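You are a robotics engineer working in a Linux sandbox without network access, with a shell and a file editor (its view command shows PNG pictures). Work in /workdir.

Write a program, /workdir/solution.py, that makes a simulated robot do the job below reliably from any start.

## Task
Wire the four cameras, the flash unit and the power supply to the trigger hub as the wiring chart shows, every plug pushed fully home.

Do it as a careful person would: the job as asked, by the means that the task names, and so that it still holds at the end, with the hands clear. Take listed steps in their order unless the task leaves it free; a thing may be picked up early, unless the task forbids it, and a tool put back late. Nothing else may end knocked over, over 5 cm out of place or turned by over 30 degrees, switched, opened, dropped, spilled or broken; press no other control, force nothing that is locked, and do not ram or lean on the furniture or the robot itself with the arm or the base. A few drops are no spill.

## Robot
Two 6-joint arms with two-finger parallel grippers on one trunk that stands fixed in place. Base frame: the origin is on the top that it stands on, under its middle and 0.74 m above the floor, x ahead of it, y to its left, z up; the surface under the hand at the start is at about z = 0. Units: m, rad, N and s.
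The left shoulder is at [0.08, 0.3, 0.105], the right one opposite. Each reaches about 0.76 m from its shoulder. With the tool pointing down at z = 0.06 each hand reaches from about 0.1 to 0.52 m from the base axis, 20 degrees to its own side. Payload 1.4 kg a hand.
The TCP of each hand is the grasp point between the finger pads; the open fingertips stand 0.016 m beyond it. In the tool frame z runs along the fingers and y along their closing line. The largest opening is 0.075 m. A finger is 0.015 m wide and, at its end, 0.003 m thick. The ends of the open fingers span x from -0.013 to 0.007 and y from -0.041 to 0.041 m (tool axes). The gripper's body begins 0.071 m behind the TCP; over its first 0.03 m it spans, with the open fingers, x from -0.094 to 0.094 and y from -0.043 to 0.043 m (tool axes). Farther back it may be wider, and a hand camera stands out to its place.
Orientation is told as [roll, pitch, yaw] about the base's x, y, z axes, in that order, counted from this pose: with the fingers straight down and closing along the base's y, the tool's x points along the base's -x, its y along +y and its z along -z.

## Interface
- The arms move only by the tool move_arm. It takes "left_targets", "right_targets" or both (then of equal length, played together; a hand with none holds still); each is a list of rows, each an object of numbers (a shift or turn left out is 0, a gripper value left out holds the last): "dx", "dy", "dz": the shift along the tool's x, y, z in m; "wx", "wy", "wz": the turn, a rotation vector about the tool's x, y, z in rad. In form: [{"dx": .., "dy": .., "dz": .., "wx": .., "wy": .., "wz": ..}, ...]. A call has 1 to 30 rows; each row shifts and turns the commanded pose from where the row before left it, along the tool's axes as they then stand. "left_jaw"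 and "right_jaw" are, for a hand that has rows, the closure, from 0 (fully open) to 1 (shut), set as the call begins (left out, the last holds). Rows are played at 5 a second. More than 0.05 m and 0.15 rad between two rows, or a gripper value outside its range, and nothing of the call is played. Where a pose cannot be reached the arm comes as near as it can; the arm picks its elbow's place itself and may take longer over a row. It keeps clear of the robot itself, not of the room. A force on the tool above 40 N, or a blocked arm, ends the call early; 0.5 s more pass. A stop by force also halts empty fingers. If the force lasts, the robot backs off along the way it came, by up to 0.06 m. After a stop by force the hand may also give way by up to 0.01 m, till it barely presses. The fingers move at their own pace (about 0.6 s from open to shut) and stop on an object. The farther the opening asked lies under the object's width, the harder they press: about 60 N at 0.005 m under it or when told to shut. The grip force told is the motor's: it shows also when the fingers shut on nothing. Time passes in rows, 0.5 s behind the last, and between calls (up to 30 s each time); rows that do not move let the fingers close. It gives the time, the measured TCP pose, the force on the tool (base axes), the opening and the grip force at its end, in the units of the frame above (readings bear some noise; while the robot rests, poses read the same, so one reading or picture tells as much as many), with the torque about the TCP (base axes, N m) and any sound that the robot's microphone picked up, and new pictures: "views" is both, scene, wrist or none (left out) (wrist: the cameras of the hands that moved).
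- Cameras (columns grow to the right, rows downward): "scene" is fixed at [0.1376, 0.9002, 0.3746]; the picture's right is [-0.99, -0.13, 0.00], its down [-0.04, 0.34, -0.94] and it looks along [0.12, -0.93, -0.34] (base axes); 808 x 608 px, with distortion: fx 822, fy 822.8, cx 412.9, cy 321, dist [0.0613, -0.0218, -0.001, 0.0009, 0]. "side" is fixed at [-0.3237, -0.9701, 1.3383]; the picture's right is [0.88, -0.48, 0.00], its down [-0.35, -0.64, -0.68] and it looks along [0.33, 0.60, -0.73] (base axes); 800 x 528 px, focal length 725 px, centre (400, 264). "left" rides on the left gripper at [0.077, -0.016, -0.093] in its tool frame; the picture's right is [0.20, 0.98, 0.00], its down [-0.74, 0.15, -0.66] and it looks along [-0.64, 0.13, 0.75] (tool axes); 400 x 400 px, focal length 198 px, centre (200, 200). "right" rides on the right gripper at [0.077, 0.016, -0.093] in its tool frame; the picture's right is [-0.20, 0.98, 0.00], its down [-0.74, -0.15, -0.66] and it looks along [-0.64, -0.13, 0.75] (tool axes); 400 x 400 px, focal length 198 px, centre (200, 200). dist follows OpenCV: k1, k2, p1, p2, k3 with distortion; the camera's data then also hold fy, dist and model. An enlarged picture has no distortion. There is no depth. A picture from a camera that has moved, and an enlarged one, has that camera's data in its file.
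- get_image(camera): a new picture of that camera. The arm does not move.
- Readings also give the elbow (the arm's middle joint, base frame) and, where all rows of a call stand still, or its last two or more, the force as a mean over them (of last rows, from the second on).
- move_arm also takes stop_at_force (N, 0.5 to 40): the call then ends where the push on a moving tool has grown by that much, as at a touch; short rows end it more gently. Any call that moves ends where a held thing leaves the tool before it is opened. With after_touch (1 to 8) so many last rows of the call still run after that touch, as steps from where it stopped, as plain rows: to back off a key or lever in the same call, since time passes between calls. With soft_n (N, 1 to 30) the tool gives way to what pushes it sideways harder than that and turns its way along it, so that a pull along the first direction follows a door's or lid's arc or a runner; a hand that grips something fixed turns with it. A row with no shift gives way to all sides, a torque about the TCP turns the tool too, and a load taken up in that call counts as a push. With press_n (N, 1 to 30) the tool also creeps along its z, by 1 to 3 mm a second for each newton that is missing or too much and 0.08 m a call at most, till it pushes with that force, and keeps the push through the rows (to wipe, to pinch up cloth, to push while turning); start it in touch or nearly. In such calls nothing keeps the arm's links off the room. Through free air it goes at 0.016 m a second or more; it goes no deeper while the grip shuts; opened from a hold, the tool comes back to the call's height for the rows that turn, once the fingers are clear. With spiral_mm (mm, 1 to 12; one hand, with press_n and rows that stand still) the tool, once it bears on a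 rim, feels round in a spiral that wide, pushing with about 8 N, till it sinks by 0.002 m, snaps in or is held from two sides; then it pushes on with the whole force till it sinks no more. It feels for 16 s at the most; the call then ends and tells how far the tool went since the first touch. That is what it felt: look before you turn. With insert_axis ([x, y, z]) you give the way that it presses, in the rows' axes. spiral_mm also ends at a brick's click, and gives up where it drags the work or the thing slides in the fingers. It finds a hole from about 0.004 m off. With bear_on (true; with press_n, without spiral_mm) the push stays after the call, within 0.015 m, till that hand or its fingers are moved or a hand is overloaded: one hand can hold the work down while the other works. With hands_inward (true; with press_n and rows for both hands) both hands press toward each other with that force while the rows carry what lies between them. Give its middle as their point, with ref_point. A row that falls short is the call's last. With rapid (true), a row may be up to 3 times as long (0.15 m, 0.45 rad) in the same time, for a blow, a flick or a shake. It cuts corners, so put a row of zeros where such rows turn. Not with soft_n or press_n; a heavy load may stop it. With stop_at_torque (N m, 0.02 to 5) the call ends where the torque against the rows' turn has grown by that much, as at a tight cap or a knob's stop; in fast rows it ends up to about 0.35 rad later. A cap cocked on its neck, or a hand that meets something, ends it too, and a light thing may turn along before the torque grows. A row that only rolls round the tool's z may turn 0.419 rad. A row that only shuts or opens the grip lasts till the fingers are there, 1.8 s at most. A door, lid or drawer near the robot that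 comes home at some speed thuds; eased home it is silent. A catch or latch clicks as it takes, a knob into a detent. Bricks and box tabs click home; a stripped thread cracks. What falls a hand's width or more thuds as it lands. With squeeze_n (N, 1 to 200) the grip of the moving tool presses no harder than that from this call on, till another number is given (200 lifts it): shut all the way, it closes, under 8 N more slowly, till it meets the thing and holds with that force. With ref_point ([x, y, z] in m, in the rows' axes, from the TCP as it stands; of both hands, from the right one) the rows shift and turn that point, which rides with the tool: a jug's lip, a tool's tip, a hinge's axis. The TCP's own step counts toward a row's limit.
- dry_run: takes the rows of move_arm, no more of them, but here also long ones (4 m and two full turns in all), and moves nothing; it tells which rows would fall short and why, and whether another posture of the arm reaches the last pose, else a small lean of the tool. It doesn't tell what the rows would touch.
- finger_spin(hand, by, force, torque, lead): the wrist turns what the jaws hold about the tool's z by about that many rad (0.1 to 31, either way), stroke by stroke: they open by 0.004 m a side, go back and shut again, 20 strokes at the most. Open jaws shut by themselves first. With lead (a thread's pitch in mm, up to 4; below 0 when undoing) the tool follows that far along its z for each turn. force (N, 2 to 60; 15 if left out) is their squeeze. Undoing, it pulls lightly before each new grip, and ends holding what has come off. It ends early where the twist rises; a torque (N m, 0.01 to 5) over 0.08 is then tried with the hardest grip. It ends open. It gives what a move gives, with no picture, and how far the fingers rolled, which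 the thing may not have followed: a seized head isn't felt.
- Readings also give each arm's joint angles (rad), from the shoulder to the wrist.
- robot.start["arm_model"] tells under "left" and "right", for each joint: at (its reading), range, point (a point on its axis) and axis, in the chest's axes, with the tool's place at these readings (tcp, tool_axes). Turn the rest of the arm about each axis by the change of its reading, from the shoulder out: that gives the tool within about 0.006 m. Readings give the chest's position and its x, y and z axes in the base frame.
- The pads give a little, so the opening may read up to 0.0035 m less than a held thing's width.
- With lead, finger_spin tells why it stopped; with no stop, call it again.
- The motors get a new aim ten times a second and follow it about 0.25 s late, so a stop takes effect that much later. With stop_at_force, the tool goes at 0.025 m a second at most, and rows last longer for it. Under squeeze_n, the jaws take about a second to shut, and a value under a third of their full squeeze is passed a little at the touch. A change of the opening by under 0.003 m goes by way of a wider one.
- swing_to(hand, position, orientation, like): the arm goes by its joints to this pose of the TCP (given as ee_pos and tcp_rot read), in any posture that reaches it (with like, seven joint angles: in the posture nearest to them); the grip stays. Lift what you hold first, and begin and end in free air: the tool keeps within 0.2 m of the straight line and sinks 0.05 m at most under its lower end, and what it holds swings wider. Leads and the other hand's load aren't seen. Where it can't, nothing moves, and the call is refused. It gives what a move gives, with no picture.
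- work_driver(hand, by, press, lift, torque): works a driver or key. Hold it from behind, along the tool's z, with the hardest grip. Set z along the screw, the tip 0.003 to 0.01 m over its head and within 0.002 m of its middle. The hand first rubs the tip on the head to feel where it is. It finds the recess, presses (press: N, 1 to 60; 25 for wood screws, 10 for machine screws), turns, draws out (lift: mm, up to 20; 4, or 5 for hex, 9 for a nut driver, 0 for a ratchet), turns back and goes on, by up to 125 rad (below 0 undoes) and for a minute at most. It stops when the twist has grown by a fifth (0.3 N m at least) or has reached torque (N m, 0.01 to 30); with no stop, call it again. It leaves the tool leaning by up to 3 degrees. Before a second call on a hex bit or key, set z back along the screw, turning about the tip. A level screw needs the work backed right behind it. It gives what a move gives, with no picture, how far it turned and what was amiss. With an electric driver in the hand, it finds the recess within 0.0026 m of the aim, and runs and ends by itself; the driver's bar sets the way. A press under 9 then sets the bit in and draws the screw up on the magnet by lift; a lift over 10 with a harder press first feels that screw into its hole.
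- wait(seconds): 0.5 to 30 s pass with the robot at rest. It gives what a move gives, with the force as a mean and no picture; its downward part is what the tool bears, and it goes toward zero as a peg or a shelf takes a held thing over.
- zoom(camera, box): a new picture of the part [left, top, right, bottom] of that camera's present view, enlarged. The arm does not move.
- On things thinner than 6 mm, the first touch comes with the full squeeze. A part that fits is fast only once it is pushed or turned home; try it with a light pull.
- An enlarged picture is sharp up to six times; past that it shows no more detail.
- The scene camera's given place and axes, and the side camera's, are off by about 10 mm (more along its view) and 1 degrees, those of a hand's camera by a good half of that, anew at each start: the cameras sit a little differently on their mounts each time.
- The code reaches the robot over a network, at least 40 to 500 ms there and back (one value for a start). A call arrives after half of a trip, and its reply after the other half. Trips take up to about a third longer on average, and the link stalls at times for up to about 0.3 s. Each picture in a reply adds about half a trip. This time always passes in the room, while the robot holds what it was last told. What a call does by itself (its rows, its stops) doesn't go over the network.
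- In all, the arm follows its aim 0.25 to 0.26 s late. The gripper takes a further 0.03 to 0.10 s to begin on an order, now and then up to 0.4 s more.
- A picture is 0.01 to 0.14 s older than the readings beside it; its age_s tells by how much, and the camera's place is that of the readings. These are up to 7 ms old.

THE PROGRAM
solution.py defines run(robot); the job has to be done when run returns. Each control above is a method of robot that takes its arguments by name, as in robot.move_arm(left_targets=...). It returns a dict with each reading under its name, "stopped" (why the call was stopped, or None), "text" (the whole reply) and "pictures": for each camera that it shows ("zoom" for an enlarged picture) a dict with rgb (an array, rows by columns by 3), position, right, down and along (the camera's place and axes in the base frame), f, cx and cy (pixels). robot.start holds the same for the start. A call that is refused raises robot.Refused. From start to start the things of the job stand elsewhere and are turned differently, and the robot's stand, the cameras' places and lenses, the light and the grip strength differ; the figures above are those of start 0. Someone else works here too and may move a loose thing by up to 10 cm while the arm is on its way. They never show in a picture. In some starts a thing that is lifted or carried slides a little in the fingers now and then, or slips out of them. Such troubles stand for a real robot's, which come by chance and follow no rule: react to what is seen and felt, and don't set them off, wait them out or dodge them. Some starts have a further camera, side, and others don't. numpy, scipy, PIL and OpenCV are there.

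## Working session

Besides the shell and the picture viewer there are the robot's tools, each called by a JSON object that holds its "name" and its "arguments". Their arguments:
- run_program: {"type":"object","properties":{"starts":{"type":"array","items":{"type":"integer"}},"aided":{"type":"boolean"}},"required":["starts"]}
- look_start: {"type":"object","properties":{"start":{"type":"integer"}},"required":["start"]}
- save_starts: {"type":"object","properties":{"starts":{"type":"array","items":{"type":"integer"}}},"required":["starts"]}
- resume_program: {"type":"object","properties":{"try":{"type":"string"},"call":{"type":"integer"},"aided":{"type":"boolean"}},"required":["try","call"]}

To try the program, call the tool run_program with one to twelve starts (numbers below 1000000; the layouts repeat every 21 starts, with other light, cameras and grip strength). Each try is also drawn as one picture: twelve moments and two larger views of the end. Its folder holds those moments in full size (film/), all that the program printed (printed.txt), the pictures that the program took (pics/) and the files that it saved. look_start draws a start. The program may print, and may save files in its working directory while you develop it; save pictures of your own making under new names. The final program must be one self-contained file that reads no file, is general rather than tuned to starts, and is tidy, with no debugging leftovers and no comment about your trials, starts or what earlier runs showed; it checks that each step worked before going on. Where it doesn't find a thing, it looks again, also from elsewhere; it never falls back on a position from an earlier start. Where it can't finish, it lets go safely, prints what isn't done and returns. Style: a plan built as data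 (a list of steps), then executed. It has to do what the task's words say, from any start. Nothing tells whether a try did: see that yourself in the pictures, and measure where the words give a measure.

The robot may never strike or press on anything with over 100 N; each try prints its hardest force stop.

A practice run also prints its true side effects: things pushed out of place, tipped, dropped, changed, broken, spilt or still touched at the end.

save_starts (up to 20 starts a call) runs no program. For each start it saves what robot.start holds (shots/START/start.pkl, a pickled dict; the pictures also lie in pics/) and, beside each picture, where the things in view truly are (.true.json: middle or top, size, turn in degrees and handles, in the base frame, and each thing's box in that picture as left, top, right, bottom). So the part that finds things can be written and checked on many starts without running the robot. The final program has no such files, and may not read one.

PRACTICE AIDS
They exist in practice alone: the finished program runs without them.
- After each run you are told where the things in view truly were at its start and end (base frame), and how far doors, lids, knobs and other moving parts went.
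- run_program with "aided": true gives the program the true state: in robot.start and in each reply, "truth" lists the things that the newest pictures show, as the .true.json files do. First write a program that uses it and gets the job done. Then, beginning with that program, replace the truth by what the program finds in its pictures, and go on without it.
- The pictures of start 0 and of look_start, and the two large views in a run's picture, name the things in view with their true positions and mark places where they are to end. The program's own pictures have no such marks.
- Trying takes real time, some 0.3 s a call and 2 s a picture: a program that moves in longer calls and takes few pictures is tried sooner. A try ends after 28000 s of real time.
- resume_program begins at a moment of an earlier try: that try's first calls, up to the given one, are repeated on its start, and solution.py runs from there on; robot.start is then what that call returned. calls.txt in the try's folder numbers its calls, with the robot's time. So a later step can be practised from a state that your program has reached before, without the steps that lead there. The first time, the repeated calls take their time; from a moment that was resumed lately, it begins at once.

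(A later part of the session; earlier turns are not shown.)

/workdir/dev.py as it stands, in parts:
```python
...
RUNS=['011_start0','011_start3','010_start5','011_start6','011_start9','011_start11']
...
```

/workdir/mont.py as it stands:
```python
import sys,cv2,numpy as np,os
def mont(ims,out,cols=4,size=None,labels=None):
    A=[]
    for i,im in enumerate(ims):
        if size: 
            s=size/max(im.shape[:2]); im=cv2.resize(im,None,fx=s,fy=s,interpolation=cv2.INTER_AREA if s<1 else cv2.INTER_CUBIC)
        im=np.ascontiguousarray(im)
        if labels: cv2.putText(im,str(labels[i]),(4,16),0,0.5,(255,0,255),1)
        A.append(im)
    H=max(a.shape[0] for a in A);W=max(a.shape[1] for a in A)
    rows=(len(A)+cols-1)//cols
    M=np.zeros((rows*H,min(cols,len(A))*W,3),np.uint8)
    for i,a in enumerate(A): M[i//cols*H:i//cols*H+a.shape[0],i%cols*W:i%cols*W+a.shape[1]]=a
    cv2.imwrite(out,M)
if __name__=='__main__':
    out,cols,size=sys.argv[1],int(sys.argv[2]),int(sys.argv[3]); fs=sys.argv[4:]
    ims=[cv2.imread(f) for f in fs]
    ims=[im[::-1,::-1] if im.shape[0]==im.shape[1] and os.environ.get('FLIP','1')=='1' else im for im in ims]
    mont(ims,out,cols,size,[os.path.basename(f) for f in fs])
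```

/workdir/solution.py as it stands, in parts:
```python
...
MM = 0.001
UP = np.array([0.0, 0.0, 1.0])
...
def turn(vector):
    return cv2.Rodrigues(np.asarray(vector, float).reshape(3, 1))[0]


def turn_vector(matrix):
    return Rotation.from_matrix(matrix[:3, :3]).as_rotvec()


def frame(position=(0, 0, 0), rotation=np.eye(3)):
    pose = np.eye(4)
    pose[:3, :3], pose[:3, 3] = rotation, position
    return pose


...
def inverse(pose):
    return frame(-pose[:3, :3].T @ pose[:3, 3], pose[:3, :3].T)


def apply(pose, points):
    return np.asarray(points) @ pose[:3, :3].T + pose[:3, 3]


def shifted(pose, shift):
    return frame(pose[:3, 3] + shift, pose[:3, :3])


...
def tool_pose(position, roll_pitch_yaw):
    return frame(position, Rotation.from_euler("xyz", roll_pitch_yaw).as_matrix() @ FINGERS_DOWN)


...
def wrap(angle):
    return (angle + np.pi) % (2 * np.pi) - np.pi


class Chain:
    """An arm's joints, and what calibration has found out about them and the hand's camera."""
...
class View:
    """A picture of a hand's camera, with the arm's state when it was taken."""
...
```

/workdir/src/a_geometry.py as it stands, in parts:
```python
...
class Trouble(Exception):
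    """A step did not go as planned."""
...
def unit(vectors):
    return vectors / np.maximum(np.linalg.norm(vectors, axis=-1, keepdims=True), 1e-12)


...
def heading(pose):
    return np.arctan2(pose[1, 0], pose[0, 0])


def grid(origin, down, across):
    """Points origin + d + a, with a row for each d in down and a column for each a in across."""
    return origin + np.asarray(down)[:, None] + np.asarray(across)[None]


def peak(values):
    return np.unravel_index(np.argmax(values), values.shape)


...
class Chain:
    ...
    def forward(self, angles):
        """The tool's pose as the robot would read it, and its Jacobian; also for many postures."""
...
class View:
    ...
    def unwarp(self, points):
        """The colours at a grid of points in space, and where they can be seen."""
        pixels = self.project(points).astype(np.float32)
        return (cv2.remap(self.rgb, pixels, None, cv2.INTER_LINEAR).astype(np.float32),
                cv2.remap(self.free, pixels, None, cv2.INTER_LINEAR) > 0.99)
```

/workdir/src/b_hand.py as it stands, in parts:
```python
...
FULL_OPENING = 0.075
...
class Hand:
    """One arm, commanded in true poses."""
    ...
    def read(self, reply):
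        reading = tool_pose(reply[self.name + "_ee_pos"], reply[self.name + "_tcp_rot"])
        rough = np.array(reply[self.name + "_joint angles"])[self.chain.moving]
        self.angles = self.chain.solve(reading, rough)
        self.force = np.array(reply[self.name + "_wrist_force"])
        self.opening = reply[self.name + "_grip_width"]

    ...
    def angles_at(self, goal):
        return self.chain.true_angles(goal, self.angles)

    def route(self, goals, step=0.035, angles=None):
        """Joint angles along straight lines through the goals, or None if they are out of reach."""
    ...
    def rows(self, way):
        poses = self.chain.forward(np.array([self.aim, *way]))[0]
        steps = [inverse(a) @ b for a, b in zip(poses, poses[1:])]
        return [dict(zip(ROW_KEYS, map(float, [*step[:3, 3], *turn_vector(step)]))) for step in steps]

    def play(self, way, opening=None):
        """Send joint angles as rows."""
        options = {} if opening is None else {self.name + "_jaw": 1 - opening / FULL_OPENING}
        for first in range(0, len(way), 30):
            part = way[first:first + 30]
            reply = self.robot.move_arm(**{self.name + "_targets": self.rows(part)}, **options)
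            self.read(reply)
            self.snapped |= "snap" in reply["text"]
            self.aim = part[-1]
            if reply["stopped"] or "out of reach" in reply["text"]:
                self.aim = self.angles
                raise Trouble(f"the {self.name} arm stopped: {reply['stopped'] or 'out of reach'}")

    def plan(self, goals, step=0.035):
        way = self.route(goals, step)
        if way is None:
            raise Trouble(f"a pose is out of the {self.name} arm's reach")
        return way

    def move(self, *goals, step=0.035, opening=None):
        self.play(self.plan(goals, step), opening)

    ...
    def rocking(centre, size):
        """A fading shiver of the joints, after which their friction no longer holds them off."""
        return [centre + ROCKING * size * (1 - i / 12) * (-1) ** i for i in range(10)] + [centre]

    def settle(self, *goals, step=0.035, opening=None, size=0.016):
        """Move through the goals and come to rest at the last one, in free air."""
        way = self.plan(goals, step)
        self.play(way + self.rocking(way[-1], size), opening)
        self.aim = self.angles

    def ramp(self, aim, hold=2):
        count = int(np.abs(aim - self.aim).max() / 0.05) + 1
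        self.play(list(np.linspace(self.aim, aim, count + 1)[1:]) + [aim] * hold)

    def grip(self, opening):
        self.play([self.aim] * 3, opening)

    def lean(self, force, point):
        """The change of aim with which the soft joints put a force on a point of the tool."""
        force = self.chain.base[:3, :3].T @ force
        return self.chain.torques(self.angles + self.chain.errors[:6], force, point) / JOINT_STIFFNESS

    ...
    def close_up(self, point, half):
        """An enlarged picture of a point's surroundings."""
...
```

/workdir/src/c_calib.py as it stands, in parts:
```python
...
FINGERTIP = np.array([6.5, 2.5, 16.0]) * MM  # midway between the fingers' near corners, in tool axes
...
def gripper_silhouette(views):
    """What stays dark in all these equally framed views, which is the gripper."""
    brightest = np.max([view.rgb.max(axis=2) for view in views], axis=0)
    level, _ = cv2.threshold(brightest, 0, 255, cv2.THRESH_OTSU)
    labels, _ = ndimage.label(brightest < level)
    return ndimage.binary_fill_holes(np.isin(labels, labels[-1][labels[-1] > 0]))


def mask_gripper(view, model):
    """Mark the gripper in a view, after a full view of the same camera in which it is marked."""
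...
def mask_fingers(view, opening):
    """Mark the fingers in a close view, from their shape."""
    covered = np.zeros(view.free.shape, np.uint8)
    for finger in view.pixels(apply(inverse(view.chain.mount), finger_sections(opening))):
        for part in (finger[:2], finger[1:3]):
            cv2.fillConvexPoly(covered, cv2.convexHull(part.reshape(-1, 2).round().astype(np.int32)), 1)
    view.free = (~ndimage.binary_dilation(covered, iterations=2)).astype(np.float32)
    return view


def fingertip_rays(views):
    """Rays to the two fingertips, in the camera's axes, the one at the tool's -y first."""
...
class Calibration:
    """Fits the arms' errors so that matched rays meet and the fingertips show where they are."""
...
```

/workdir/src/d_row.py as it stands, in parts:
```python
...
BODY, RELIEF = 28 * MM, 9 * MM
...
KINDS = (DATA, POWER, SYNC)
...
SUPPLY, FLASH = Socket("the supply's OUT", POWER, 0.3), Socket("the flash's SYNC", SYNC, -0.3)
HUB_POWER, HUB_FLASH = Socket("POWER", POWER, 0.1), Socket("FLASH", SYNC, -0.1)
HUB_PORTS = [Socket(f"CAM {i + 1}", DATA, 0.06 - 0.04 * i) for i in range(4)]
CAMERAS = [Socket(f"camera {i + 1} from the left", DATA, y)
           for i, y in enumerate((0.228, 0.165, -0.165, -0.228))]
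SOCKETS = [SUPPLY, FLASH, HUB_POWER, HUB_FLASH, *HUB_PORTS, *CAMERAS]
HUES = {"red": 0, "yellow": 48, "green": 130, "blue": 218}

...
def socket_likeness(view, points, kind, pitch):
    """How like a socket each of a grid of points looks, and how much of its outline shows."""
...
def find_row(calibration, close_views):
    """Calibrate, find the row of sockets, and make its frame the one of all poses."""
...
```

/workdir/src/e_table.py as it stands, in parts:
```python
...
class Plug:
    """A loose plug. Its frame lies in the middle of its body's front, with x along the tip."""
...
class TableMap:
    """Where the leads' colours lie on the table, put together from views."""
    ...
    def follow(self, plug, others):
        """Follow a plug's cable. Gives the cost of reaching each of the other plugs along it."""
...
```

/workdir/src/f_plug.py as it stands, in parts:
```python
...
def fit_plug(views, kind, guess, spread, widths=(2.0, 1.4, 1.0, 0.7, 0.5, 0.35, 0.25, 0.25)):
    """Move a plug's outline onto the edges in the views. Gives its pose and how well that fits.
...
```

View /workdir/v/a.png

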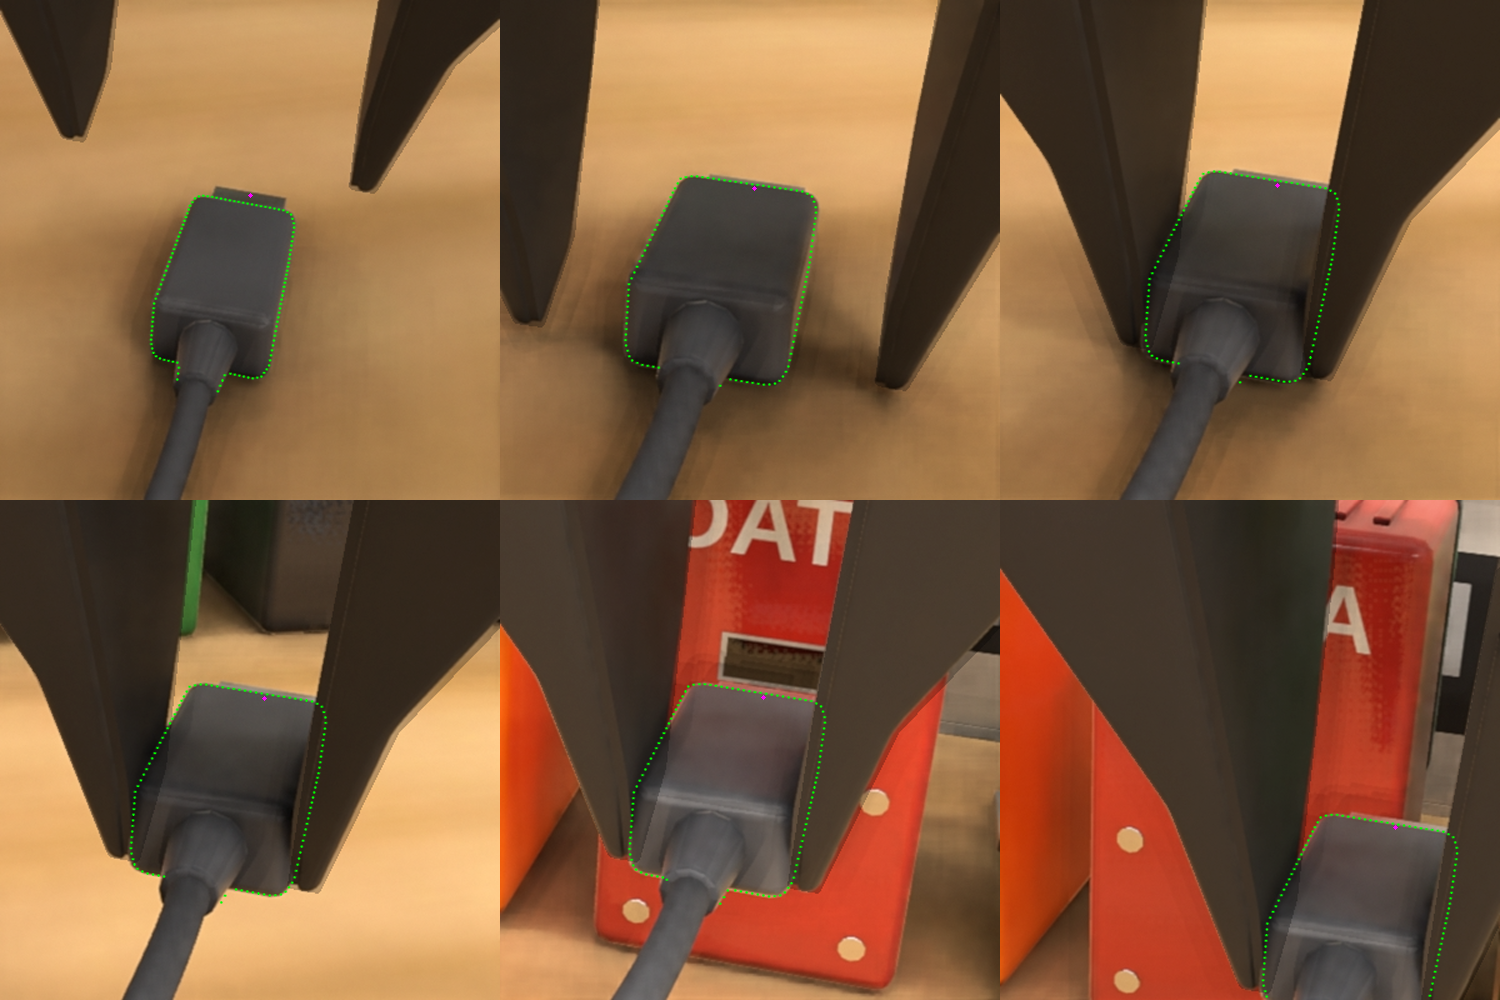

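```bash
cd /workdir && cat >> src/d_row.py <<'E'
def colour_masks(colours):
    """For each of the cameras' colours, where a picture has it."""
    hue, saturation, value = cv2.split(cv2.cvtColor(colours, cv2.COLOR_RGB2HSV))
    strong = (saturation > 0.45) & (value > 50)
    return {name: strong & (np.abs((hue - middle + 180) % 360 - 180) < width)
            for name, (middle, width) in HUES.items()}


def camera_sockets(views):
    """The cameras' sockets, by the colour of the face round each."""
    counts = np.zeros((len(CAMERAS), len(HUES)))
    around = np.linspace(-0.015, 0.015, 15)
    for (i, socket), view in itertools.product(enumerate(CAMERAS), views):
        if unit(socket.place - view.eye)[0] > 0.5:
            colours, seen = view.unwarp(grid(socket.place, np.outer(around, UP), np.outer(around, LEFT)))
            counts[i] += [np.sum(mask & seen) for mask in colour_masks(colours).values()]
    if sorted(counts.argmax(axis=1)) != list(range(len(HUES))):
        raise Trouble("the cameras' colours could not be told apart")
    return {list(HUES)[best]: socket for best, socket in zip(counts.argmax(axis=1), CAMERAS)}


def chart_order(views):
    """The cameras' colours as the chart lists them against CAM 1 to CAM 4, from the top down."""
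    zs, ys = np.arange(0.09, 0.36, 0.002), np.arange(-0.3, 0.3, 0.002)
    points, orders = grid(CHART_DEPTH * AHEAD, np.outer(zs, UP), np.outer(ys, LEFT)), []
    for view in views:
        colours, seen = view.unwarp(points)
        bars = {name: ndimage.binary_opening(mask & seen) for name, mask in colour_masks(colours).items()}
        shared = np.all([bar.any(axis=0) for bar in bars.values()], axis=0)
        if shared.sum() > 8:
            orders.append(tuple(sorted(bars, key=lambda name: -np.median(np.nonzero(bars[name][:, shared])[0]))))
    if not orders:
        raise Trouble("the chart could not be read")
    return max(orders, key=orders.count)


E
python - <<'E'
s=open('/workdir/src/d_row.py').read()
s=s.replace('HUES = {"red": 0, "yellow": 48, "green": 130, "blue": 218}','HUES = {"red": (0, 14), "yellow": (48, 10), "green": (125, 35), "blue": (220, 30)}  # middle, width\nCHART_DEPTH = 0.13')
open('/workdir/src/d_row.py','w').write(s)
E
cat > u10.py <<'E'
from dev import *
ims=[]
for run in RUNS:
    ch,S,views=pickle.load(open(f'v/{run}_n.pkl','rb'))
    r=[]
    for i,v in enumerate(views):
        try: r.append((i,''.join(c[0] for c in chart_order([v]))))
        except Trouble: pass
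    print(run,{k:s.y for k,s in camera_sockets(views).items()},r)
    zs, ys = np.arange(0.09, 0.36, 0.002), np.arange(-0.3, 0.3, 0.002); P=grid(CHART_DEPTH * AHEAD, np.outer(zs, UP), np.outer(ys, LEFT))
    for i in(0,2,3,4,21): c,ok=views[i].unwarp(P); ims.append((c*(0.4+0.6*ok[...,None])).astype(np.uint8)[::-1,::-1,::-1])
mont(ims,'v/a.png',5)
E
rm v/a.png; python u10.py
```

```text
011_start0 {'red': 0.228, 'green': 0.165, 'yellow': -0.165, 'blue': -0.228} [(12, 'rgby')]
011_start3 {'red': 0.228, 'green': 0.165, 'yellow': -0.165, 'blue': -0.228} [(2, 'rgby'), (5, 'rgby'), (22, 'rgby')]
010_start5 {'red': 0.228, 'green': 0.165, 'yellow': -0.165, 'blue': -0.228} [(8, 'rgby'), (12, 'rgby')]
011_start6 {'red': 0.228, 'green': 0.165, 'yellow': -0.165, 'blue': -0.228} [(12, 'rgby')]
011_start9 {'red': 0.228, 'green': 0.165, 'yellow': -0.165, 'blue': -0.228} [(0, 'rgby'), (2, 'rgby'), (12, 'rgby'), (23, 'rgby'), (28, 'rgby')]
011_start11 {'red': 0.228, 'green': 0.165, 'yellow': -0.165, 'blue': -0.228} []
```

View /workdir/v/a.png

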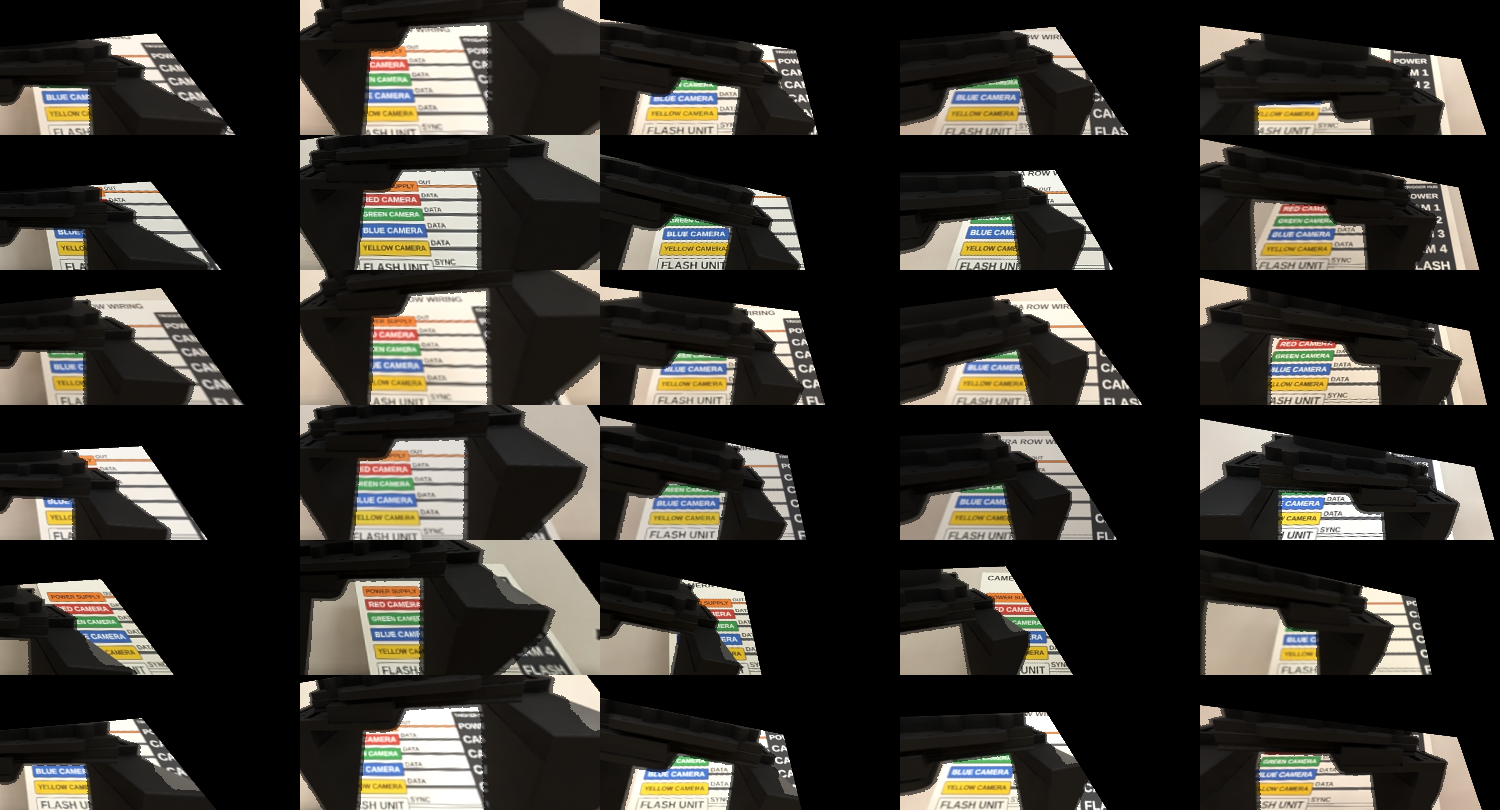

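```bash
cd /workdir && python - <<'E'
s=open('src/d_row.py').read()
a=s.index('def chart_order')
s=s[:a]+'''def chart_order(views):
    """The cameras' colours as the chart lists them against CAM 1 to CAM 4, from the top down."""
    zs, ys = np.arange(0.09, 0.34, 0.002), np.arange(-0.25, 0.25, 0.002)
    points = grid(CHART_DEPTH * AHEAD, np.outer(zs, UP), np.outer(ys, LEFT))
    above = dict.fromkeys(itertools.permutations(HUES, 2), 0)
    for view in views:
        if view.eye[2] < 0.1:
            continue
        colours, seen = view.unwarp(points)
        heights = {name: np.median(np.nonzero(mask & seen)[0])
                   for name, mask in colour_masks(colours).items() if np.sum(mask & seen) > 50}
        for upper, lower in itertools.permutations(heights, 2):
            above[upper, lower] += np.sign(heights[upper] - heights[lower])
    order = max(itertools.permutations(HUES),
                key=lambda order: sum(above[pair] for pair in itertools.combinations(order, 2)))
    if min(above[pair] for pair in zip(order, order[1:])) <= 0:
        raise Trouble("the chart could not be read")
    return order


'''
open('src/d_row.py','w').write(s)
s=open('src/c_calib.py').read()
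s=s.replace('''    """Mark the fingers in a close view, from their shape."""
    covered = np.zeros(view.free.shape, np.uint8)
''','''    """Mark the fingers in a view, from their shape."""
    covered = np.zeros(view.free.shape, np.uint8)
''').replace("    view.free = (~ndimage.binary_dilation(covered, iterations=2)).astype(np.float32)\n","    view.free = view.free * ~ndimage.binary_dilation(covered, iterations=2)\n")
open('src/c_calib.py','w').write(s)
E
python - <<'E'
import os; os.chdir('/workdir')
from dev import *
for run in RUNS:
    ch,S,views=pickle.load(open(f'v/{run}_n.pkl','rb')); print(chart_order(views))
E
cat > src/g_work.py <<'E'
# ---------------------------------------------------------------- handling a plug

GRIP_BACK = 26 * MM  # how far behind the body's front the fingers' near corners take hold
TRAVEL_HEIGHT = 0.11
SEARCH = [(0, 0), (0, 0), (0, 1.6), (0, -1.6), (1.6, 0), (-1.6, 0), (1.7, 1.7), (-1.7, -1.7),
          (-1.7, 1.7), (1.7, -1.7), (0, 3.2), (0, -3.2), (3.2, 0), (-3.2, 0)]  # mm left and up


def grasp_frame(kind, pitch):
    """The tool's frame in the plug's. The fingers lean forward, to stay off the devices."""
    corner = (-GRIP_BACK, 0, -kind.height / 2 + 1.2 * MM)
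    return tool_pose(corner, (0, pitch, 0)) @ frame(-FINGERTIP)


def above(pose, height):
    return shifted(pose, max(height - pose[2, 3], 0) * UP)


class Worker:
    """A hand that takes plugs from the table and pushes them home."""

    def __init__(self, hand):
        self.hand = hand
        self.kind = None
        self.held = None  # the held plug's frame in the tool's

    def look(self, point, half=42):
        return mask_fingers(self.hand.close_up(point, half), self.hand.opening)

    def find_below(self, plug):
        """The pose of a plug that should lie under the hand."""
        view = self.look(plug.middle, 50)
        middle = plug.middle[:2]
        near = [found for found in TableMap([view], middle - 0.045, middle + 0.045, 0.8 * MM, 0.007).plugs(plug.kind)
                if np.linalg.norm(found.middle - plug.middle) < 0.015
                and abs(wrap(heading(found.pose) - heading(plug.pose))) < 0.5]
        if not near:
            keep('lost', view, plug.kind, plug.pose)  #DBG
            raise Trouble("the plug is no longer where it was seen")
        pose, fit = fit_plug([view], plug.kind, near[0].pose, (0.003, 0.003, 0.0015, 0.1, 0.04, 0.1))
        say('   hover', show(inverse(plug.pose) @ pose), 'z', round(pose[2, 3] * 1000, 1), round(fit, 2), round(near[0].score, 2)); keep('hover', view, plug.kind, pose)  #DBG
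        return pose

    def take(self, plug, pitch):
        hand, kind = self.hand, plug.kind
        grasp = grasp_frame(kind, pitch)
        hover = shifted(plug.pose @ grasp, 0.03 * UP)
        hand.settle(above(hand.pose, TRAVEL_HEIGHT), above(hover, TRAVEL_HEIGHT), hover, opening=kind.width + 0.012)
        pose = self.find_below(plug)
        for _ in range(3):
            level = frame(pose[:3, 3], turn(heading(pose) * UP))
            hand.settle(level @ grasp, step=0.015, size=0.012)
            view = self.look(apply(pose, -BODY / 2 * AHEAD))
            pose, fit = fit_plug([view], kind, pose, (0.002, 0.002, 0.0015, 0.1, 0.04, 0.06))
            off = inverse(pose @ grasp) @ hand.pose
            say('   down', show(inverse(pose) @ hand.pose @ inverse(grasp)), 'z', round(pose[2, 3] * 1000, 1), round(fit, 2), hand.force); keep('down', view, kind, pose)  #DBG
            if np.linalg.norm(off[:3, 3]) < 0.0022:
                break
        hand.grip(0)
        hand.grip(0)
        say('   closed', round(hand.opening * 1000, 1), hand.force)  #DBG
        if abs(hand.opening - kind.width + 1.2 * MM) > 1.2 * MM:
            raise Trouble("the fingers did not close on the plug alone")
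        seen = inverse(grasp) @ inverse(hand.pose @ inverse(grasp)) @ pose
        self.kind, self.held = kind, inverse(grasp)
        self.held = self.held @ frame((inverse(self.held) @ seen)[:3, 3] * (1, 0, 1))
        self.measure_held()

    def measure_held(self, view=None):
        """Find out how the plug sits in the fingers."""
        if self.hand.opening < self.kind.width - 3 * MM:
            raise Trouble("the plug has slipped out")
        view = view or self.look(apply(self.hand.pose @ self.held, -BODY / 2 * AHEAD))
        pose, fit = fit_plug([view], self.kind, view.tool @ self.held, (0.002, 0.0004, 0.002, 0.015, 0.05, 0.01))
        say('   held', show(inverse(view.tool @ self.held) @ pose), round(fit, 2)); keep('held', view, self.kind, pose)  #DBG
        self.held = inverse(view.tool) @ pose

    def tool_at(self, tip):
        """The tool's pose at which the held plug points straight at the row with its tip there."""
        return frame(tip - self.kind.tip * AHEAD) @ inverse(self.held)

    @property
    def tip(self):
        return apply(self.hand.pose @ self.held, self.kind.tip * AHEAD)

    def viewpoint(self, place):
        """Where to hold the tip so that a socket shows between the fingers."""
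        eye = (inverse(self.held) @ self.hand.chain.mount)[:3, 3]
        sight = np.array([-0.010, 0, 0.015]) - eye
        gap = 0.012
        return place - (eye + sight * (self.kind.tip + gap - eye[0]) / sight[0] - self.kind.tip * AHEAD)

    def find_socket(self, socket):
        """The socket's place as seen past the held plug."""
        hand = self.hand
        hand.settle(self.tool_at(self.viewpoint(socket.place)), step=0.02)
        view = self.look(apply(hand.pose @ self.held, -0.004 * AHEAD), 36)
        self.measure_held(view)
        pitch = 0.1 * MM
        steps = np.arange(-130, 131) * pitch
        points = grid(socket.place, np.outer(steps, UP), np.outer(steps, LEFT))
        likeness, shown = socket_likeness(view, points, socket.kind, pitch)
        best = peak(likeness * np.exp(-np.sum((points - socket.place) ** 2, axis=2) / 0.007 ** 2))
        say('   socket', (points[best] - socket.place) * 1000, round(float(likeness[best]), 2), round(float(shown[best]), 2)); keep('socket', view, socket, points[best])  #DBG
        return points[best] if likeness[best] > 0.25 else socket.place

    def line_up(self, tip):
        for _ in range(3):
            self.hand.settle(self.tool_at(tip), step=0.01, size=0.014)
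            say('   line up', (self.tip - tip) * 1000)  #DBG
            if np.linalg.norm((self.tip - tip)[1:]) < 0.5 * MM:
                break

    def push(self, place):
        """Push the plug at this place of the face. Tells whether it snapped home."""
        hand = self.hand
        self.line_up(place - 0.004 * AHEAD)
        newton = hand.lean(AHEAD, apply(self.held, self.kind.tip * AHEAD))
        touching = hand.angles_at(self.tool_at(place))
        hand.snapped = False
        hand.play([(hand.aim + touching) / 2, touching] + hand.rocking(touching + 2.5 * newton, 0.018))
        say('   touch', (self.tip - place) * 1000, hand.force, hand.snapped)  #DBG
        for force in (9, 14, 17, 20):
            hand.ramp(touching + force * newton)
            say('     F', force, (self.tip - place) * 1000, hand.force, hand.snapped)  #DBG
            if hand.snapped:
                break
        if hand.snapped:
            hand.ramp(hand.aim + 2 * newton)
        hand.ramp(hand.angles + 2 * newton)
        say('     unloaded', (self.tip - place) * 1000, hand.force, hand.snapped)  #DBG
        if hand.snapped:
            hand.ramp(hand.angles - 3 * newton)
            say('     pulled', (self.tip - place) * 1000, hand.force)  #DBG
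            hand.ramp(hand.angles)
        return hand.snapped

    def plug_in(self, socket):
        hand = self.hand
        front = self.tool_at(socket.place - 0.035 * AHEAD)
        lifted = max(front[2, 3] + 0.025, hand.pose[2, 3])
        hand.move(above(hand.pose, lifted), above(front, lifted), front, step=0.025)
        self.measure_held()
        for number, (left, up) in enumerate(SEARCH):
            if number in (0, 1, 6, 10):
                place = self.find_socket(socket)
            say('  try', number, left, up)  #DBG
            if self.push(place + (0, left * MM, up * MM)):
                return
            hand.move(self.tool_at(place - 0.008 * AHEAD), step=0.005)
        raise Trouble(f"the plug did not go into {socket.name}")

    def let_go(self):
        hand = self.hand
        hand.grip(hand.opening + 0.012)
        self.kind = self.held = None
        back = -unit(hand.pose[:3, 2])
        hand.move(shifted(hand.pose, 0.03 * back), above(shifted(hand.pose, 0.05 * back), TRAVEL_HEIGHT), step=0.02)


E
cat > src/h_job.py <<'E'
# ---------------------------------------------------------------- the job

# Poses of the left hand in the base frame; the right hand's are their mirror images.
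ROW_LOOKS = [((0.33, 0.34, 0.13), (0, -0.25, -0.35)), ((0.31, 0.26, 0.09), (0, -0.45, 0.25)),
             ((0.30, 0.20, 0.20), (0, -0.40, -0.45)), ((0.33, 0.14, 0.09), (0.2, -0.45, 0)),
             ((0.30, 0.06, 0.13), (-0.2, -0.3, 0.5)), ((0.32, 0.0, 0.09), (0, -0.45, -0.5))]
TABLE_LOOKS = [((0.28, 0.03, 0.135), (0, 0, -1.4)), ((0.28, 0.15, 0.15), (0, 0, -1.4)),
               ((0.28, 0.28, 0.15), (0, 0, -1.4)), ((0.28, 0.41, 0.15), (0, 0, -1.3))]
PARKED = ((0.30, 0.38, 0.15), (0, 0, -0.3))
FINGER_BOX = (100, 80, 300, 280)
TABLE_AREA = ((-0.34, -0.58), (0.09, 0.58))


def station(hand, look, shift=0):
    position, angles = look
    mirror = np.array([1, hand.side, 1])
    return hand.chain.world @ tool_pose((np.array(position) + shift) * mirror, np.array(angles) * mirror * hand.side)


@dataclass(frozen=True)
class Wire:
    """A connection that the chart asks for."""
    name: str
    left: Socket
    right: Socket

    @property
    def kind(self):
        return self.left.kind

    def course(self):
        """Points on which its cable will hang, seen from above."""
        half = (self.left.y - self.right.y) / 2
        straight = max(CABLE_LENGTH - np.pi * half, 0) / 2 + BODY + RELIEF
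        turns = np.linspace(0, np.pi, 30)
        bow = np.c_[-straight - half * np.sin(turns), self.right.y + half + half * np.cos(turns)]
        legs = [(x, socket.y) for x in np.linspace(-straight, 0, 12) for socket in (self.left, self.right)]
        return np.r_[bow, legs]


def wire(name, *sockets):
    return Wire(name, *sorted(sockets, key=lambda socket: -socket.y))


def pairings(items):
    """Every way to split an even number of items into pairs."""
    if not items:
        yield []
    for k in range(1, len(items)):
        for rest in pairings(items[1:k] + items[k + 1:]):
            yield [(items[0], items[k]), *rest]


def moved_by(plug, earlier):
    return np.linalg.norm(plug.middle - earlier.middle) + 0.02 * abs(wrap(heading(plug.pose) - heading(earlier.pose)))


class Job:
    def __init__(self, robot):
        self.hands = [Hand(robot, name) for name in ("left", "right")]
        self.gripper = {}  # for each hand, a full view in which its open gripper is marked
        self.wires, self.filled = [], set()
        self.table, self.leads = None, []

    # ------------------------------------------------------------ looking

    def park(self, hand):
        hand.move(above(hand.pose, TRAVEL_HEIGHT), station(hand, PARKED), opening=FULL_OPENING)

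    def survey(self):
        """Calibrate the hands, find the sockets and read the chart."""
        views, close, tips, table = [], [], {}, []
        for hand in self.hands:
            full, zoomed = [], []
            hand.move(station(hand, ((0.33, 0.3, 0.14), (0, 0, 0))), opening=FULL_OPENING)
            for look in ROW_LOOKS + TABLE_LOOKS:
                hand.settle(station(hand, look))
                full.append(hand.view())
                zoomed.append(hand.view(FINGER_BOX))
            self.park(hand)
            full[0].free = (~ndimage.binary_dilation(gripper_silhouette(full), iterations=3)).astype(np.float32)
            self.gripper[hand] = full[0]
            tips[hand.chain] = fingertip_rays(zoomed)
            close += zoomed[:len(ROW_LOOKS)]
            table += full[len(ROW_LOOKS):]
            views += [mask_gripper(view, full[0]) for view in full + zoomed[:len(ROW_LOOKS)]]
        find_row(Calibration(views, tips), close)
        for view in self.gripper.values():
            mask_fingers(view, FULL_OPENING)
        sockets = camera_sockets(views)
        self.wires = [wire("the power supply", SUPPLY, HUB_POWER), wire("the flash unit", FLASH, HUB_FLASH)]
        self.wires += [wire(f"the {colour} camera", sockets[colour], port)
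                       for colour, port in zip(chart_order(views), HUB_PORTS)]
        self.read_table(table)

    def scan(self):
        views = []
        for hand in self.hands:
            looks = [station(hand, look) for look in TABLE_LOOKS]
            if abs(hand.pose[1, 3]) > 0.25:
                looks.reverse()
            for look in looks:
                hand.play(hand.plan([above(hand.pose, TRAVEL_HEIGHT), look]), FULL_OPENING)
                views.append(mask_gripper(hand.view(), self.gripper[hand]))
            self.park(hand)
        self.read_table(views)

    def read_table(self, views):
        """Find the loose plugs, and which two belong to one lead."""
        self.table, leads = TableMap(views, *TABLE_AREA), []
        for kind in KINDS:
            loose = sum(socket.kind is kind and socket not in self.filled for socket in SOCKETS)
            plugs = self.table.plugs(kind)[:loose]
            if len(plugs) < loose:
                keep('table', views, self.table, plugs)  #DBG
                raise Trouble(f"a {kind.name} plug is not to be seen")
            leads += self.pair_up(plugs)
        self.leads = leads
        keep('table', views, self.table, [p for l in leads for p in l]); say('leads', [[(p.kind.name[0], *np.round(p.middle[:2] * 1000).astype(int).tolist(), round(np.degrees(heading(p.pose))), round(p.score, 2)) for p in l] for l in leads])  #DBG

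    def pair_up(self, plugs):
        if len(plugs) <= 2:
            return [sorted(plugs, key=lambda plug: -plug.middle[1])] if plugs else []
        costs = np.array([self.table.follow(plug, plugs) for plug in plugs])
        costs = np.minimum((costs + costs.T) / 2, 25)
        earlier = [lead for lead in self.leads if len(lead) == 2 and lead[0].kind is plugs[0].kind]

        def cost(i, j):
            if j == len(plugs):
                return 0
            a, b = plugs[i], plugs[j]
            if not self.leads:
                beside = inverse(a.pose) @ b.pose
                return costs[i, j] + min(np.hypot(beside[0, 3], abs(beside[1, 3]) - 0.068) / 0.004, 8)
            return costs[i, j] + min([8] + [(min(moved_by(a, c), 0.03) + min(moved_by(b, d), 0.03)) / 0.0075
                                            for lead in earlier for c, d in (lead, lead[::-1])])

        ranked = sorted(pairings(list(range(len(plugs) + len(plugs) % 2))), key=lambda pairs: sum(cost(*pair) for pair in pairs))
        say('  pairing', [round(sum(cost(*pair) for pair in pairs), 1) for pairs in ranked[:3]])  #DBG
        return [sorted([plugs[i] for i in pair if i < len(plugs)], key=lambda plug: -plug.middle[1]) for pair in ranked[0]]

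    # ------------------------------------------------------------ choosing

    def best_order(self, wires):
        """The wires with a lead for each, so ordered that few loose plugs come to lie under a cable."""
        leads = [lead for lead in self.leads if len(lead) == 2]
        covers = np.array([[sum(np.exp(-np.min(np.sum((wire.course() - plug.middle[:2]) ** 2, axis=1)) / 0.03 ** 2)
                                for plug in lead) for lead in leads] for wire in wires])
        drag = np.array([[((wire.left.y + wire.right.y - lead[0].middle[1] - lead[1].middle[1]) / 0.4) ** 2
                          if lead[0].kind is wire.kind else np.inf for lead in leads] for wire in wires])
        orders = np.array(list(itertools.permutations(range(len(wires)))))
        earlier, later = np.triu_indices(len(wires), 1)
        options = []
        for choice in orders[np.isfinite(drag[np.arange(len(wires)), orders].sum(axis=1))]:
            costs = covers[orders[:, earlier], choice[orders[:, later]]].sum(axis=1)
            options.append((costs.min() + drag[np.arange(len(wires)), choice].sum(), orders[costs.argmin()], choice))
        cost, order, choice = min(options, key=lambda option: option[0])
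        say('order', round(cost, 2), [(wires[i].name, round(leads[choice[i]][0].middle[1] * 1000)) for i in order])  #DBG
        return [(wires[i], leads[choice[i]]) for i in order]

    def way_to_take(self, plug, socket):
        """A hand and a pitch of its fingers with which the plug can be brought to the socket."""
        middle = apply(inverse(self.hands[0].chain.world), (plug.middle + socket.place) / 2)
        for pitch, hand in itertools.product((-0.5, -0.42), sorted(self.hands, key=lambda hand: -hand.side * middle[1])):
            grasp = grasp_frame(plug.kind, pitch)
            goals = [above(plug.pose @ grasp, TRAVEL_HEIGHT), plug.pose @ grasp, frame(socket.place) @ grasp]
            if hand.can_reach(goals):
                return hand, pitch
        raise Trouble("no hand can take the plug as it lies")

    # ------------------------------------------------------------ doing

    def place(self, plug, socket):
        hand, pitch = self.way_to_take(plug, socket)
        say('PLACE', plug.kind.name, plug.middle * 1000, '->', socket.name, hand.name, pitch)  #DBG
        worker = Worker(hand)
        try:
            worker.take(plug, pitch)
            worker.plug_in(socket)
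            self.filled.add(socket)
        finally:
            worker.let_go()
            if hand is self.hands[1]:
                self.park(hand)

    def connect(self, wire, lead):
        outward = (wire.left.y - lead[0].middle[1], lead[1].middle[1] - wire.right.y)
        first = int(np.argmin([abs(way - 0.06) + max(-way, 0) for way in outward]))
        sockets = (wire.left, wire.right)
        self.place(lead[first], sockets[first])
        self.scan()
        self.place(next(lead[0] for lead in self.leads if len(lead) == 1), sockets[1 - first])
        self.scan()


def run(robot):
    job = Job(robot)
    job.survey()
    wires = list(job.wires)
    while wires:
        wire, lead = job.best_order(wires)[0]
        job.connect(wire, lead)
        wires.remove(wire)
E
python - <<'E'
s=open('/workdir/src/b_hand.py').read()
s=s.replace('''    def play(self, way''','''    def can_reach(self, goals):
        way = self.route(goals, step=0.06)
        if way is None:
            return False
        way = way[::-(len(way) // 30 + 1)][::-1]
        reply = self.robot.dry_run(**{self.name + "_targets": self.rows(way)})
        return "fall short" not in reply["text"]

    def play(self, way''')
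open('/workdir/src/b_hand.py','w').write(s)
E
cat > xdev.py <<'E'
import pickle,time,traceback,zlib
_f=open('dbg.txt','w'); _k=open('keep.pkl','wb'); _t0=time.time()
np.set_printoptions(precision=1,suppress=True,linewidth=200)
def say(*a): print(*a,file=_f,flush=True)
def show(P): return f'{P[:3,3]*1000} {np.degrees(turn_vector(P))}'
def _plain(o):
    if isinstance(o,View): return dict(T='View',rgb=o.rgb,focal=o.focal,centre=o.centre,angles=o.angles,tool=o.tool,pose=o.pose,eye=o.eye,free=np.packbits(o.free>0.99),chain=dict(o.chain.__dict__))
    if isinstance(o,Kind): return dict(T='Kind',name=o.name)
    if isinstance(o,Socket): return dict(T='Socket',name=o.name)
    if isinstance(o,Plug): return dict(T='Plug',kind=o.kind.name,pose=o.pose,score=o.score)
    if isinstance(o,TableMap): return None
    if isinstance(o,(list,tuple)): return [_plain(x) for x in o]
    return o
_n=[0]
def keep(tag,*a):
    pickle.dump((tag,_plain(a)),_k); _k.flush(); say(f'      [{_n[0]} {tag} t={time.time()-_t0:.0f}]') if tag in('table','lost') else None; _n[0]+=1
_run=run
def run(robot):
    try: _run(robot)
    except Exception: say(traceback.format_exc())
    say('END',round(time.time()-_t0),'cpu',round(time.process_time()))
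E
cat > mk.sh <<'E'
#!/bin/bash
cd /workdir
if [ "$1" = final ]; then cat src/[a-y]_*.py | grep -v '#DBG$' > solution.py; else cat src/[a-y]_*.py xdev.py $1 > solution.py; fi
python -m py_compile solution.py
E
cat >> dev.py <<'E'
def say(*a): print(*a)
def keep(*a): pass
def show(P): return f'{P[:3,3]*1000} {np.degrees(turn_vector(P))}'
def _back(o):
    K={k.name:k for k in KINDS}
    if isinstance(o,list): return [_back(x) for x in o]
    if not isinstance(o,dict): return o
    if o['T']=='View':
        v=View.__new__(View); v.__dict__.update(o); v.free=np.unpackbits(o['free']).reshape(400,400).astype(np.float32); v.chain=Chain.__new__(Chain); v.chain.__dict__.update(o['chain']); return v
    if o['T']=='Kind': return K[o['name']]
    if o['T']=='Socket': return next(s for s in SOCKETS if s.name==o['name'])
    if o['T']=='Plug': return Plug(K[o['kind']],o['pose'],o['score'])
def kept(run):
    f=open(glob.glob(f'runs/{run}*/keep.pkl')[0],'rb'); out=[]
    while 1:
        try: t,a=pickle.load(f); out.append((t,*_back(a)))
        except EOFError: return out
E
./mk.sh
```

```text
('red', 'green', 'blue', 'yellow')
('red', 'green', 'blue', 'yellow')
('red', 'green', 'blue', 'yellow')
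('red', 'green', 'blue', 'yellow')
('red', 'green', 'blue', 'yellow')
('red', 'green', 'blue', 'yellow')
```

{"name": "run_program", "arguments": {"starts": [0]}}

```text
start 0: the program ran to its end; ended at 153 s after 86 calls; force stops 0; side effects: none; picture: runs/022_start0/film.png
truly, at the start (base frame, m): power lead middle [0.245, 0.35, 0.003]; power plug middle [0.329, 0.421, 0.006], turned -68.0 degrees; power plug middle [0.355, 0.358, 0.006], turned -68.0 degrees; sync lead middle [0.253, -0.32, 0.003]; sync plug middle [0.356, -0.275, 0.006], turned -84.0 degrees; sync plug middle [0.362, -0.343, 0.006], turned -84.0 degrees; data lead middle [0.176, 0.259, 0.003]; data plug middle [0.284, 0.237, 0.006], turned -120.0 degrees; data plug middle [0.25, 0.178, 0.006], turned -120.0 degrees; data lead middle [0.216, 0.138, 0.003]; data plug middle [0.327, 0.121, 0.006], turned -122.0 degrees; data plug middle [0.291, 0.063, 0.006], turned -122.0 degrees; data lead middle [0.279, 0.052, 0.003]; data plug middle [0.387, 0.037, 0.006], turned -116.0 degrees; data plug middle [0.358, -0.024, 0.006], turned -116.0 degrees; data lead middle [0.256, -0.184, 0.003]
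truly, at the end (base frame, m): power lead middle [0.245, 0.35, 0.003]; power plug middle [0.329, 0.421, 0.006], turned -68.0 degrees; power plug middle [0.355, 0.358, 0.006], turned -68.0 degrees; sync lead middle [0.253, -0.32, 0.003]; sync plug middle [0.356, -0.275, 0.006], turned -84.0 degrees; sync plug middle [0.362, -0.343, 0.006], turned -84.0 degrees; data lead middle [0.176, 0.259, 0.003]; data plug middle [0.284, 0.237, 0.006], turned -120.0 degrees; data plug middle [0.25, 0.178, 0.006], turned -120.0 degrees; data lead middle [0.216, 0.138, 0.003]; data plug middle [0.327, 0.121, 0.006], turned -122.0 degrees; data plug middle [0.291, 0.063, 0.006], turned -122.0 degrees; data lead middle [0.279, 0.052, 0.003]; data plug middle [0.387, 0.037, 0.006], turned -116.0 degrees; data plug middle [0.358, -0.024, 0.006], turned -116.0 degrees; data lead middle [0.279, -0.194, 0.003]
```

```bash
cd /workdir && cat runs/022_start0/dbg.txt
```

```text
  pairing [np.float64(19.9), np.float64(59.5), np.float64(73.2)]
      [0 table t=89]
leads [[('d', -90, -165, 15, 0.98), ('d', -70, -230, 15, 0.97)], [('d', -45, -5, -25, 0.98), ('d', -76, -65, -25, 0.93)], [('d', -105, 79, -30, 0.96), ('d', -140, 21, -30, 0.96)], [('d', -149, 194, -25, 0.92), ('d', -183, 134, -35, 0.91)], [('p', -104, 379, 20, 0.99), ('p', -79, 315, 20, 0.98)], [('s', -83, -316, 5, 0.87), ('s', -75, -383, 5, 0.96)]]
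order 3.03 [('the blue camera', -165), ('the yellow camera', -5), ('the green camera', 79), ('the flash unit', -316), ('the red camera', 194), ('the power supply', 379)]
PLACE data [ -70.  -230.     5.5] -> camera 4 from the left right -0.5
   hover [1.8 1.3 1.6] [-1.2 -2.9 -0. ] z 7.1 0.47 1.0
   down [-1.   0.1  0.6] [0.8 0.2 0.7] z 5.5 0.73 [ 0.6  0.3 -0.7]
   closed 15.9 [-0.2  0.1 -0.3]
   held [-0.3 -0.2  0.2] [-0.1  0.4  0. ] 0.8
   held [-0.2 -0.1  0.3] [-0.1 -0.4  0. ] 0.79
   held [-0.2 -0.1  0.1] [-0.  -0.2  0. ] 0.87
   socket [0.  0.2 0.2] 0.69 1.0
  try 0 0 0
   line up [0.1 0.2 0.5]
   line up [-0.5 -0.  -1.2]
   line up [1.2 1.1 0.1]
   touch [ 2.9 -0.2  2.6] [-3.1 -0.5 -0.9] False
     F 9 [ 4.9 -1.5  3.8] [-7.6 -0.7  0.7] False
     F 14 [ 5.8 -2.   4.7] [-14.4  -1.2  -1. ] False
Traceback (most recent call last):
  File "solution.py", line 1253, in run
    try: _run(robot)
         ~~~~^^^^^^^
  File "solution.py", line 1233, in run
    job.connect(wire, lead)
    ~~~~~~~~~~~^^^^^^^^^^^^
  File "solution.py", line 1221, in connect
    self.place(lead[first], sockets[first])
    ~~~~~~~~~~^^^^^^^^^^^^^^^^^^^^^^^^^^^^^
  File "solution.py", line 1210, in place
    worker.plug_in(socket)
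    ~~~~~~~~~~~~~~^^^^^^^^
  File "solution.py", line 1019, in plug_in
    if self.push(place + (0, left * MM, up * MM)):
       ~~~~~~~~~^^^^^^^^^^^^^^^^^^^^^^^^^^^^^^^^^
  File "solution.py", line 995, in push
    hand.ramp(touching + force * newton)
    ~~~~~~~~~^^^^^^^^^^^^^^^^^^^^^^^^^^^
  File "solution.py", line 311, in ramp
    self.play(list(np.linspace(self.aim, aim, count + 1)[1:]) + [aim] * hold)
    ~~~~~~~~~^^^^^^^^^^^^^^^^^^^^^^^^^^^^^^^^^^^^^^^^^^^^^^^^^^^^^^^^^^^^^^^^
  File "solution.py", line 287, in play
    raise Trouble(f"the {self.name} arm stopped: {reply['stopped'] or 'out of reach'}")
<run_path>.Trouble: the right arm stopped: stopped in row 4 (right hand): the arm was blocked; the commanded pose is now the measured one

END 141 cpu 29
```

```bash
cd /workdir && cat > x5.py <<'E'
def run(robot):
    np.set_printoptions(precision=1); rng=np.random.default_rng(0)
    for name,y in(('right',-0.2),('left',0.0)):
        A=Hand(robot,name); G=tool_pose([0.33,y,0.085],[0,-0.5,0]); A.move(G); q=A.aim.copy(); J=A.chain.forward(q)[1][:3]
        L=[]
        for s in(1,-1,1,-1):
            A.play([q+s*0.04*ROCKING*k for k in(.5,1,1,.8,.6,.4,.2,.1,0)]); L.append((A.angles-q)*s*np.sign(ROCKING)*1000)
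        say(name,'deadband',np.mean(L,0),'mid',(L[0]-L[1]+L[2]-L[3])/4*np.sign(ROCKING))
        for amp,n,rep in((14,10,1),(20,10,1),(28,10,1),(28,20,1),(20,20,1),(16,10,2),(22,10,2)):
            E=[]
            for t in range(5):
                way=[q+rng.choice([-1,1],6)*0.03]*2+[q]
                for i in range(n): way+=[q+ROCKING*amp*MM*(1-i/(n+2))*(-1)**i]*rep
                A.play(way+[q]); E.append((A.angles-q)*1000)
            E=np.array(E); say(amp,n,rep,'mean',E.mean(0),'sd',E.std(0),'tip sd',np.round((E@J.T).std(0),2).tolist())
        A.move(tool_pose([0.33,0.35*A.side,0.12],[0,0,0]))
E
./mk.sh x5.py
```

```text
(no output)
```

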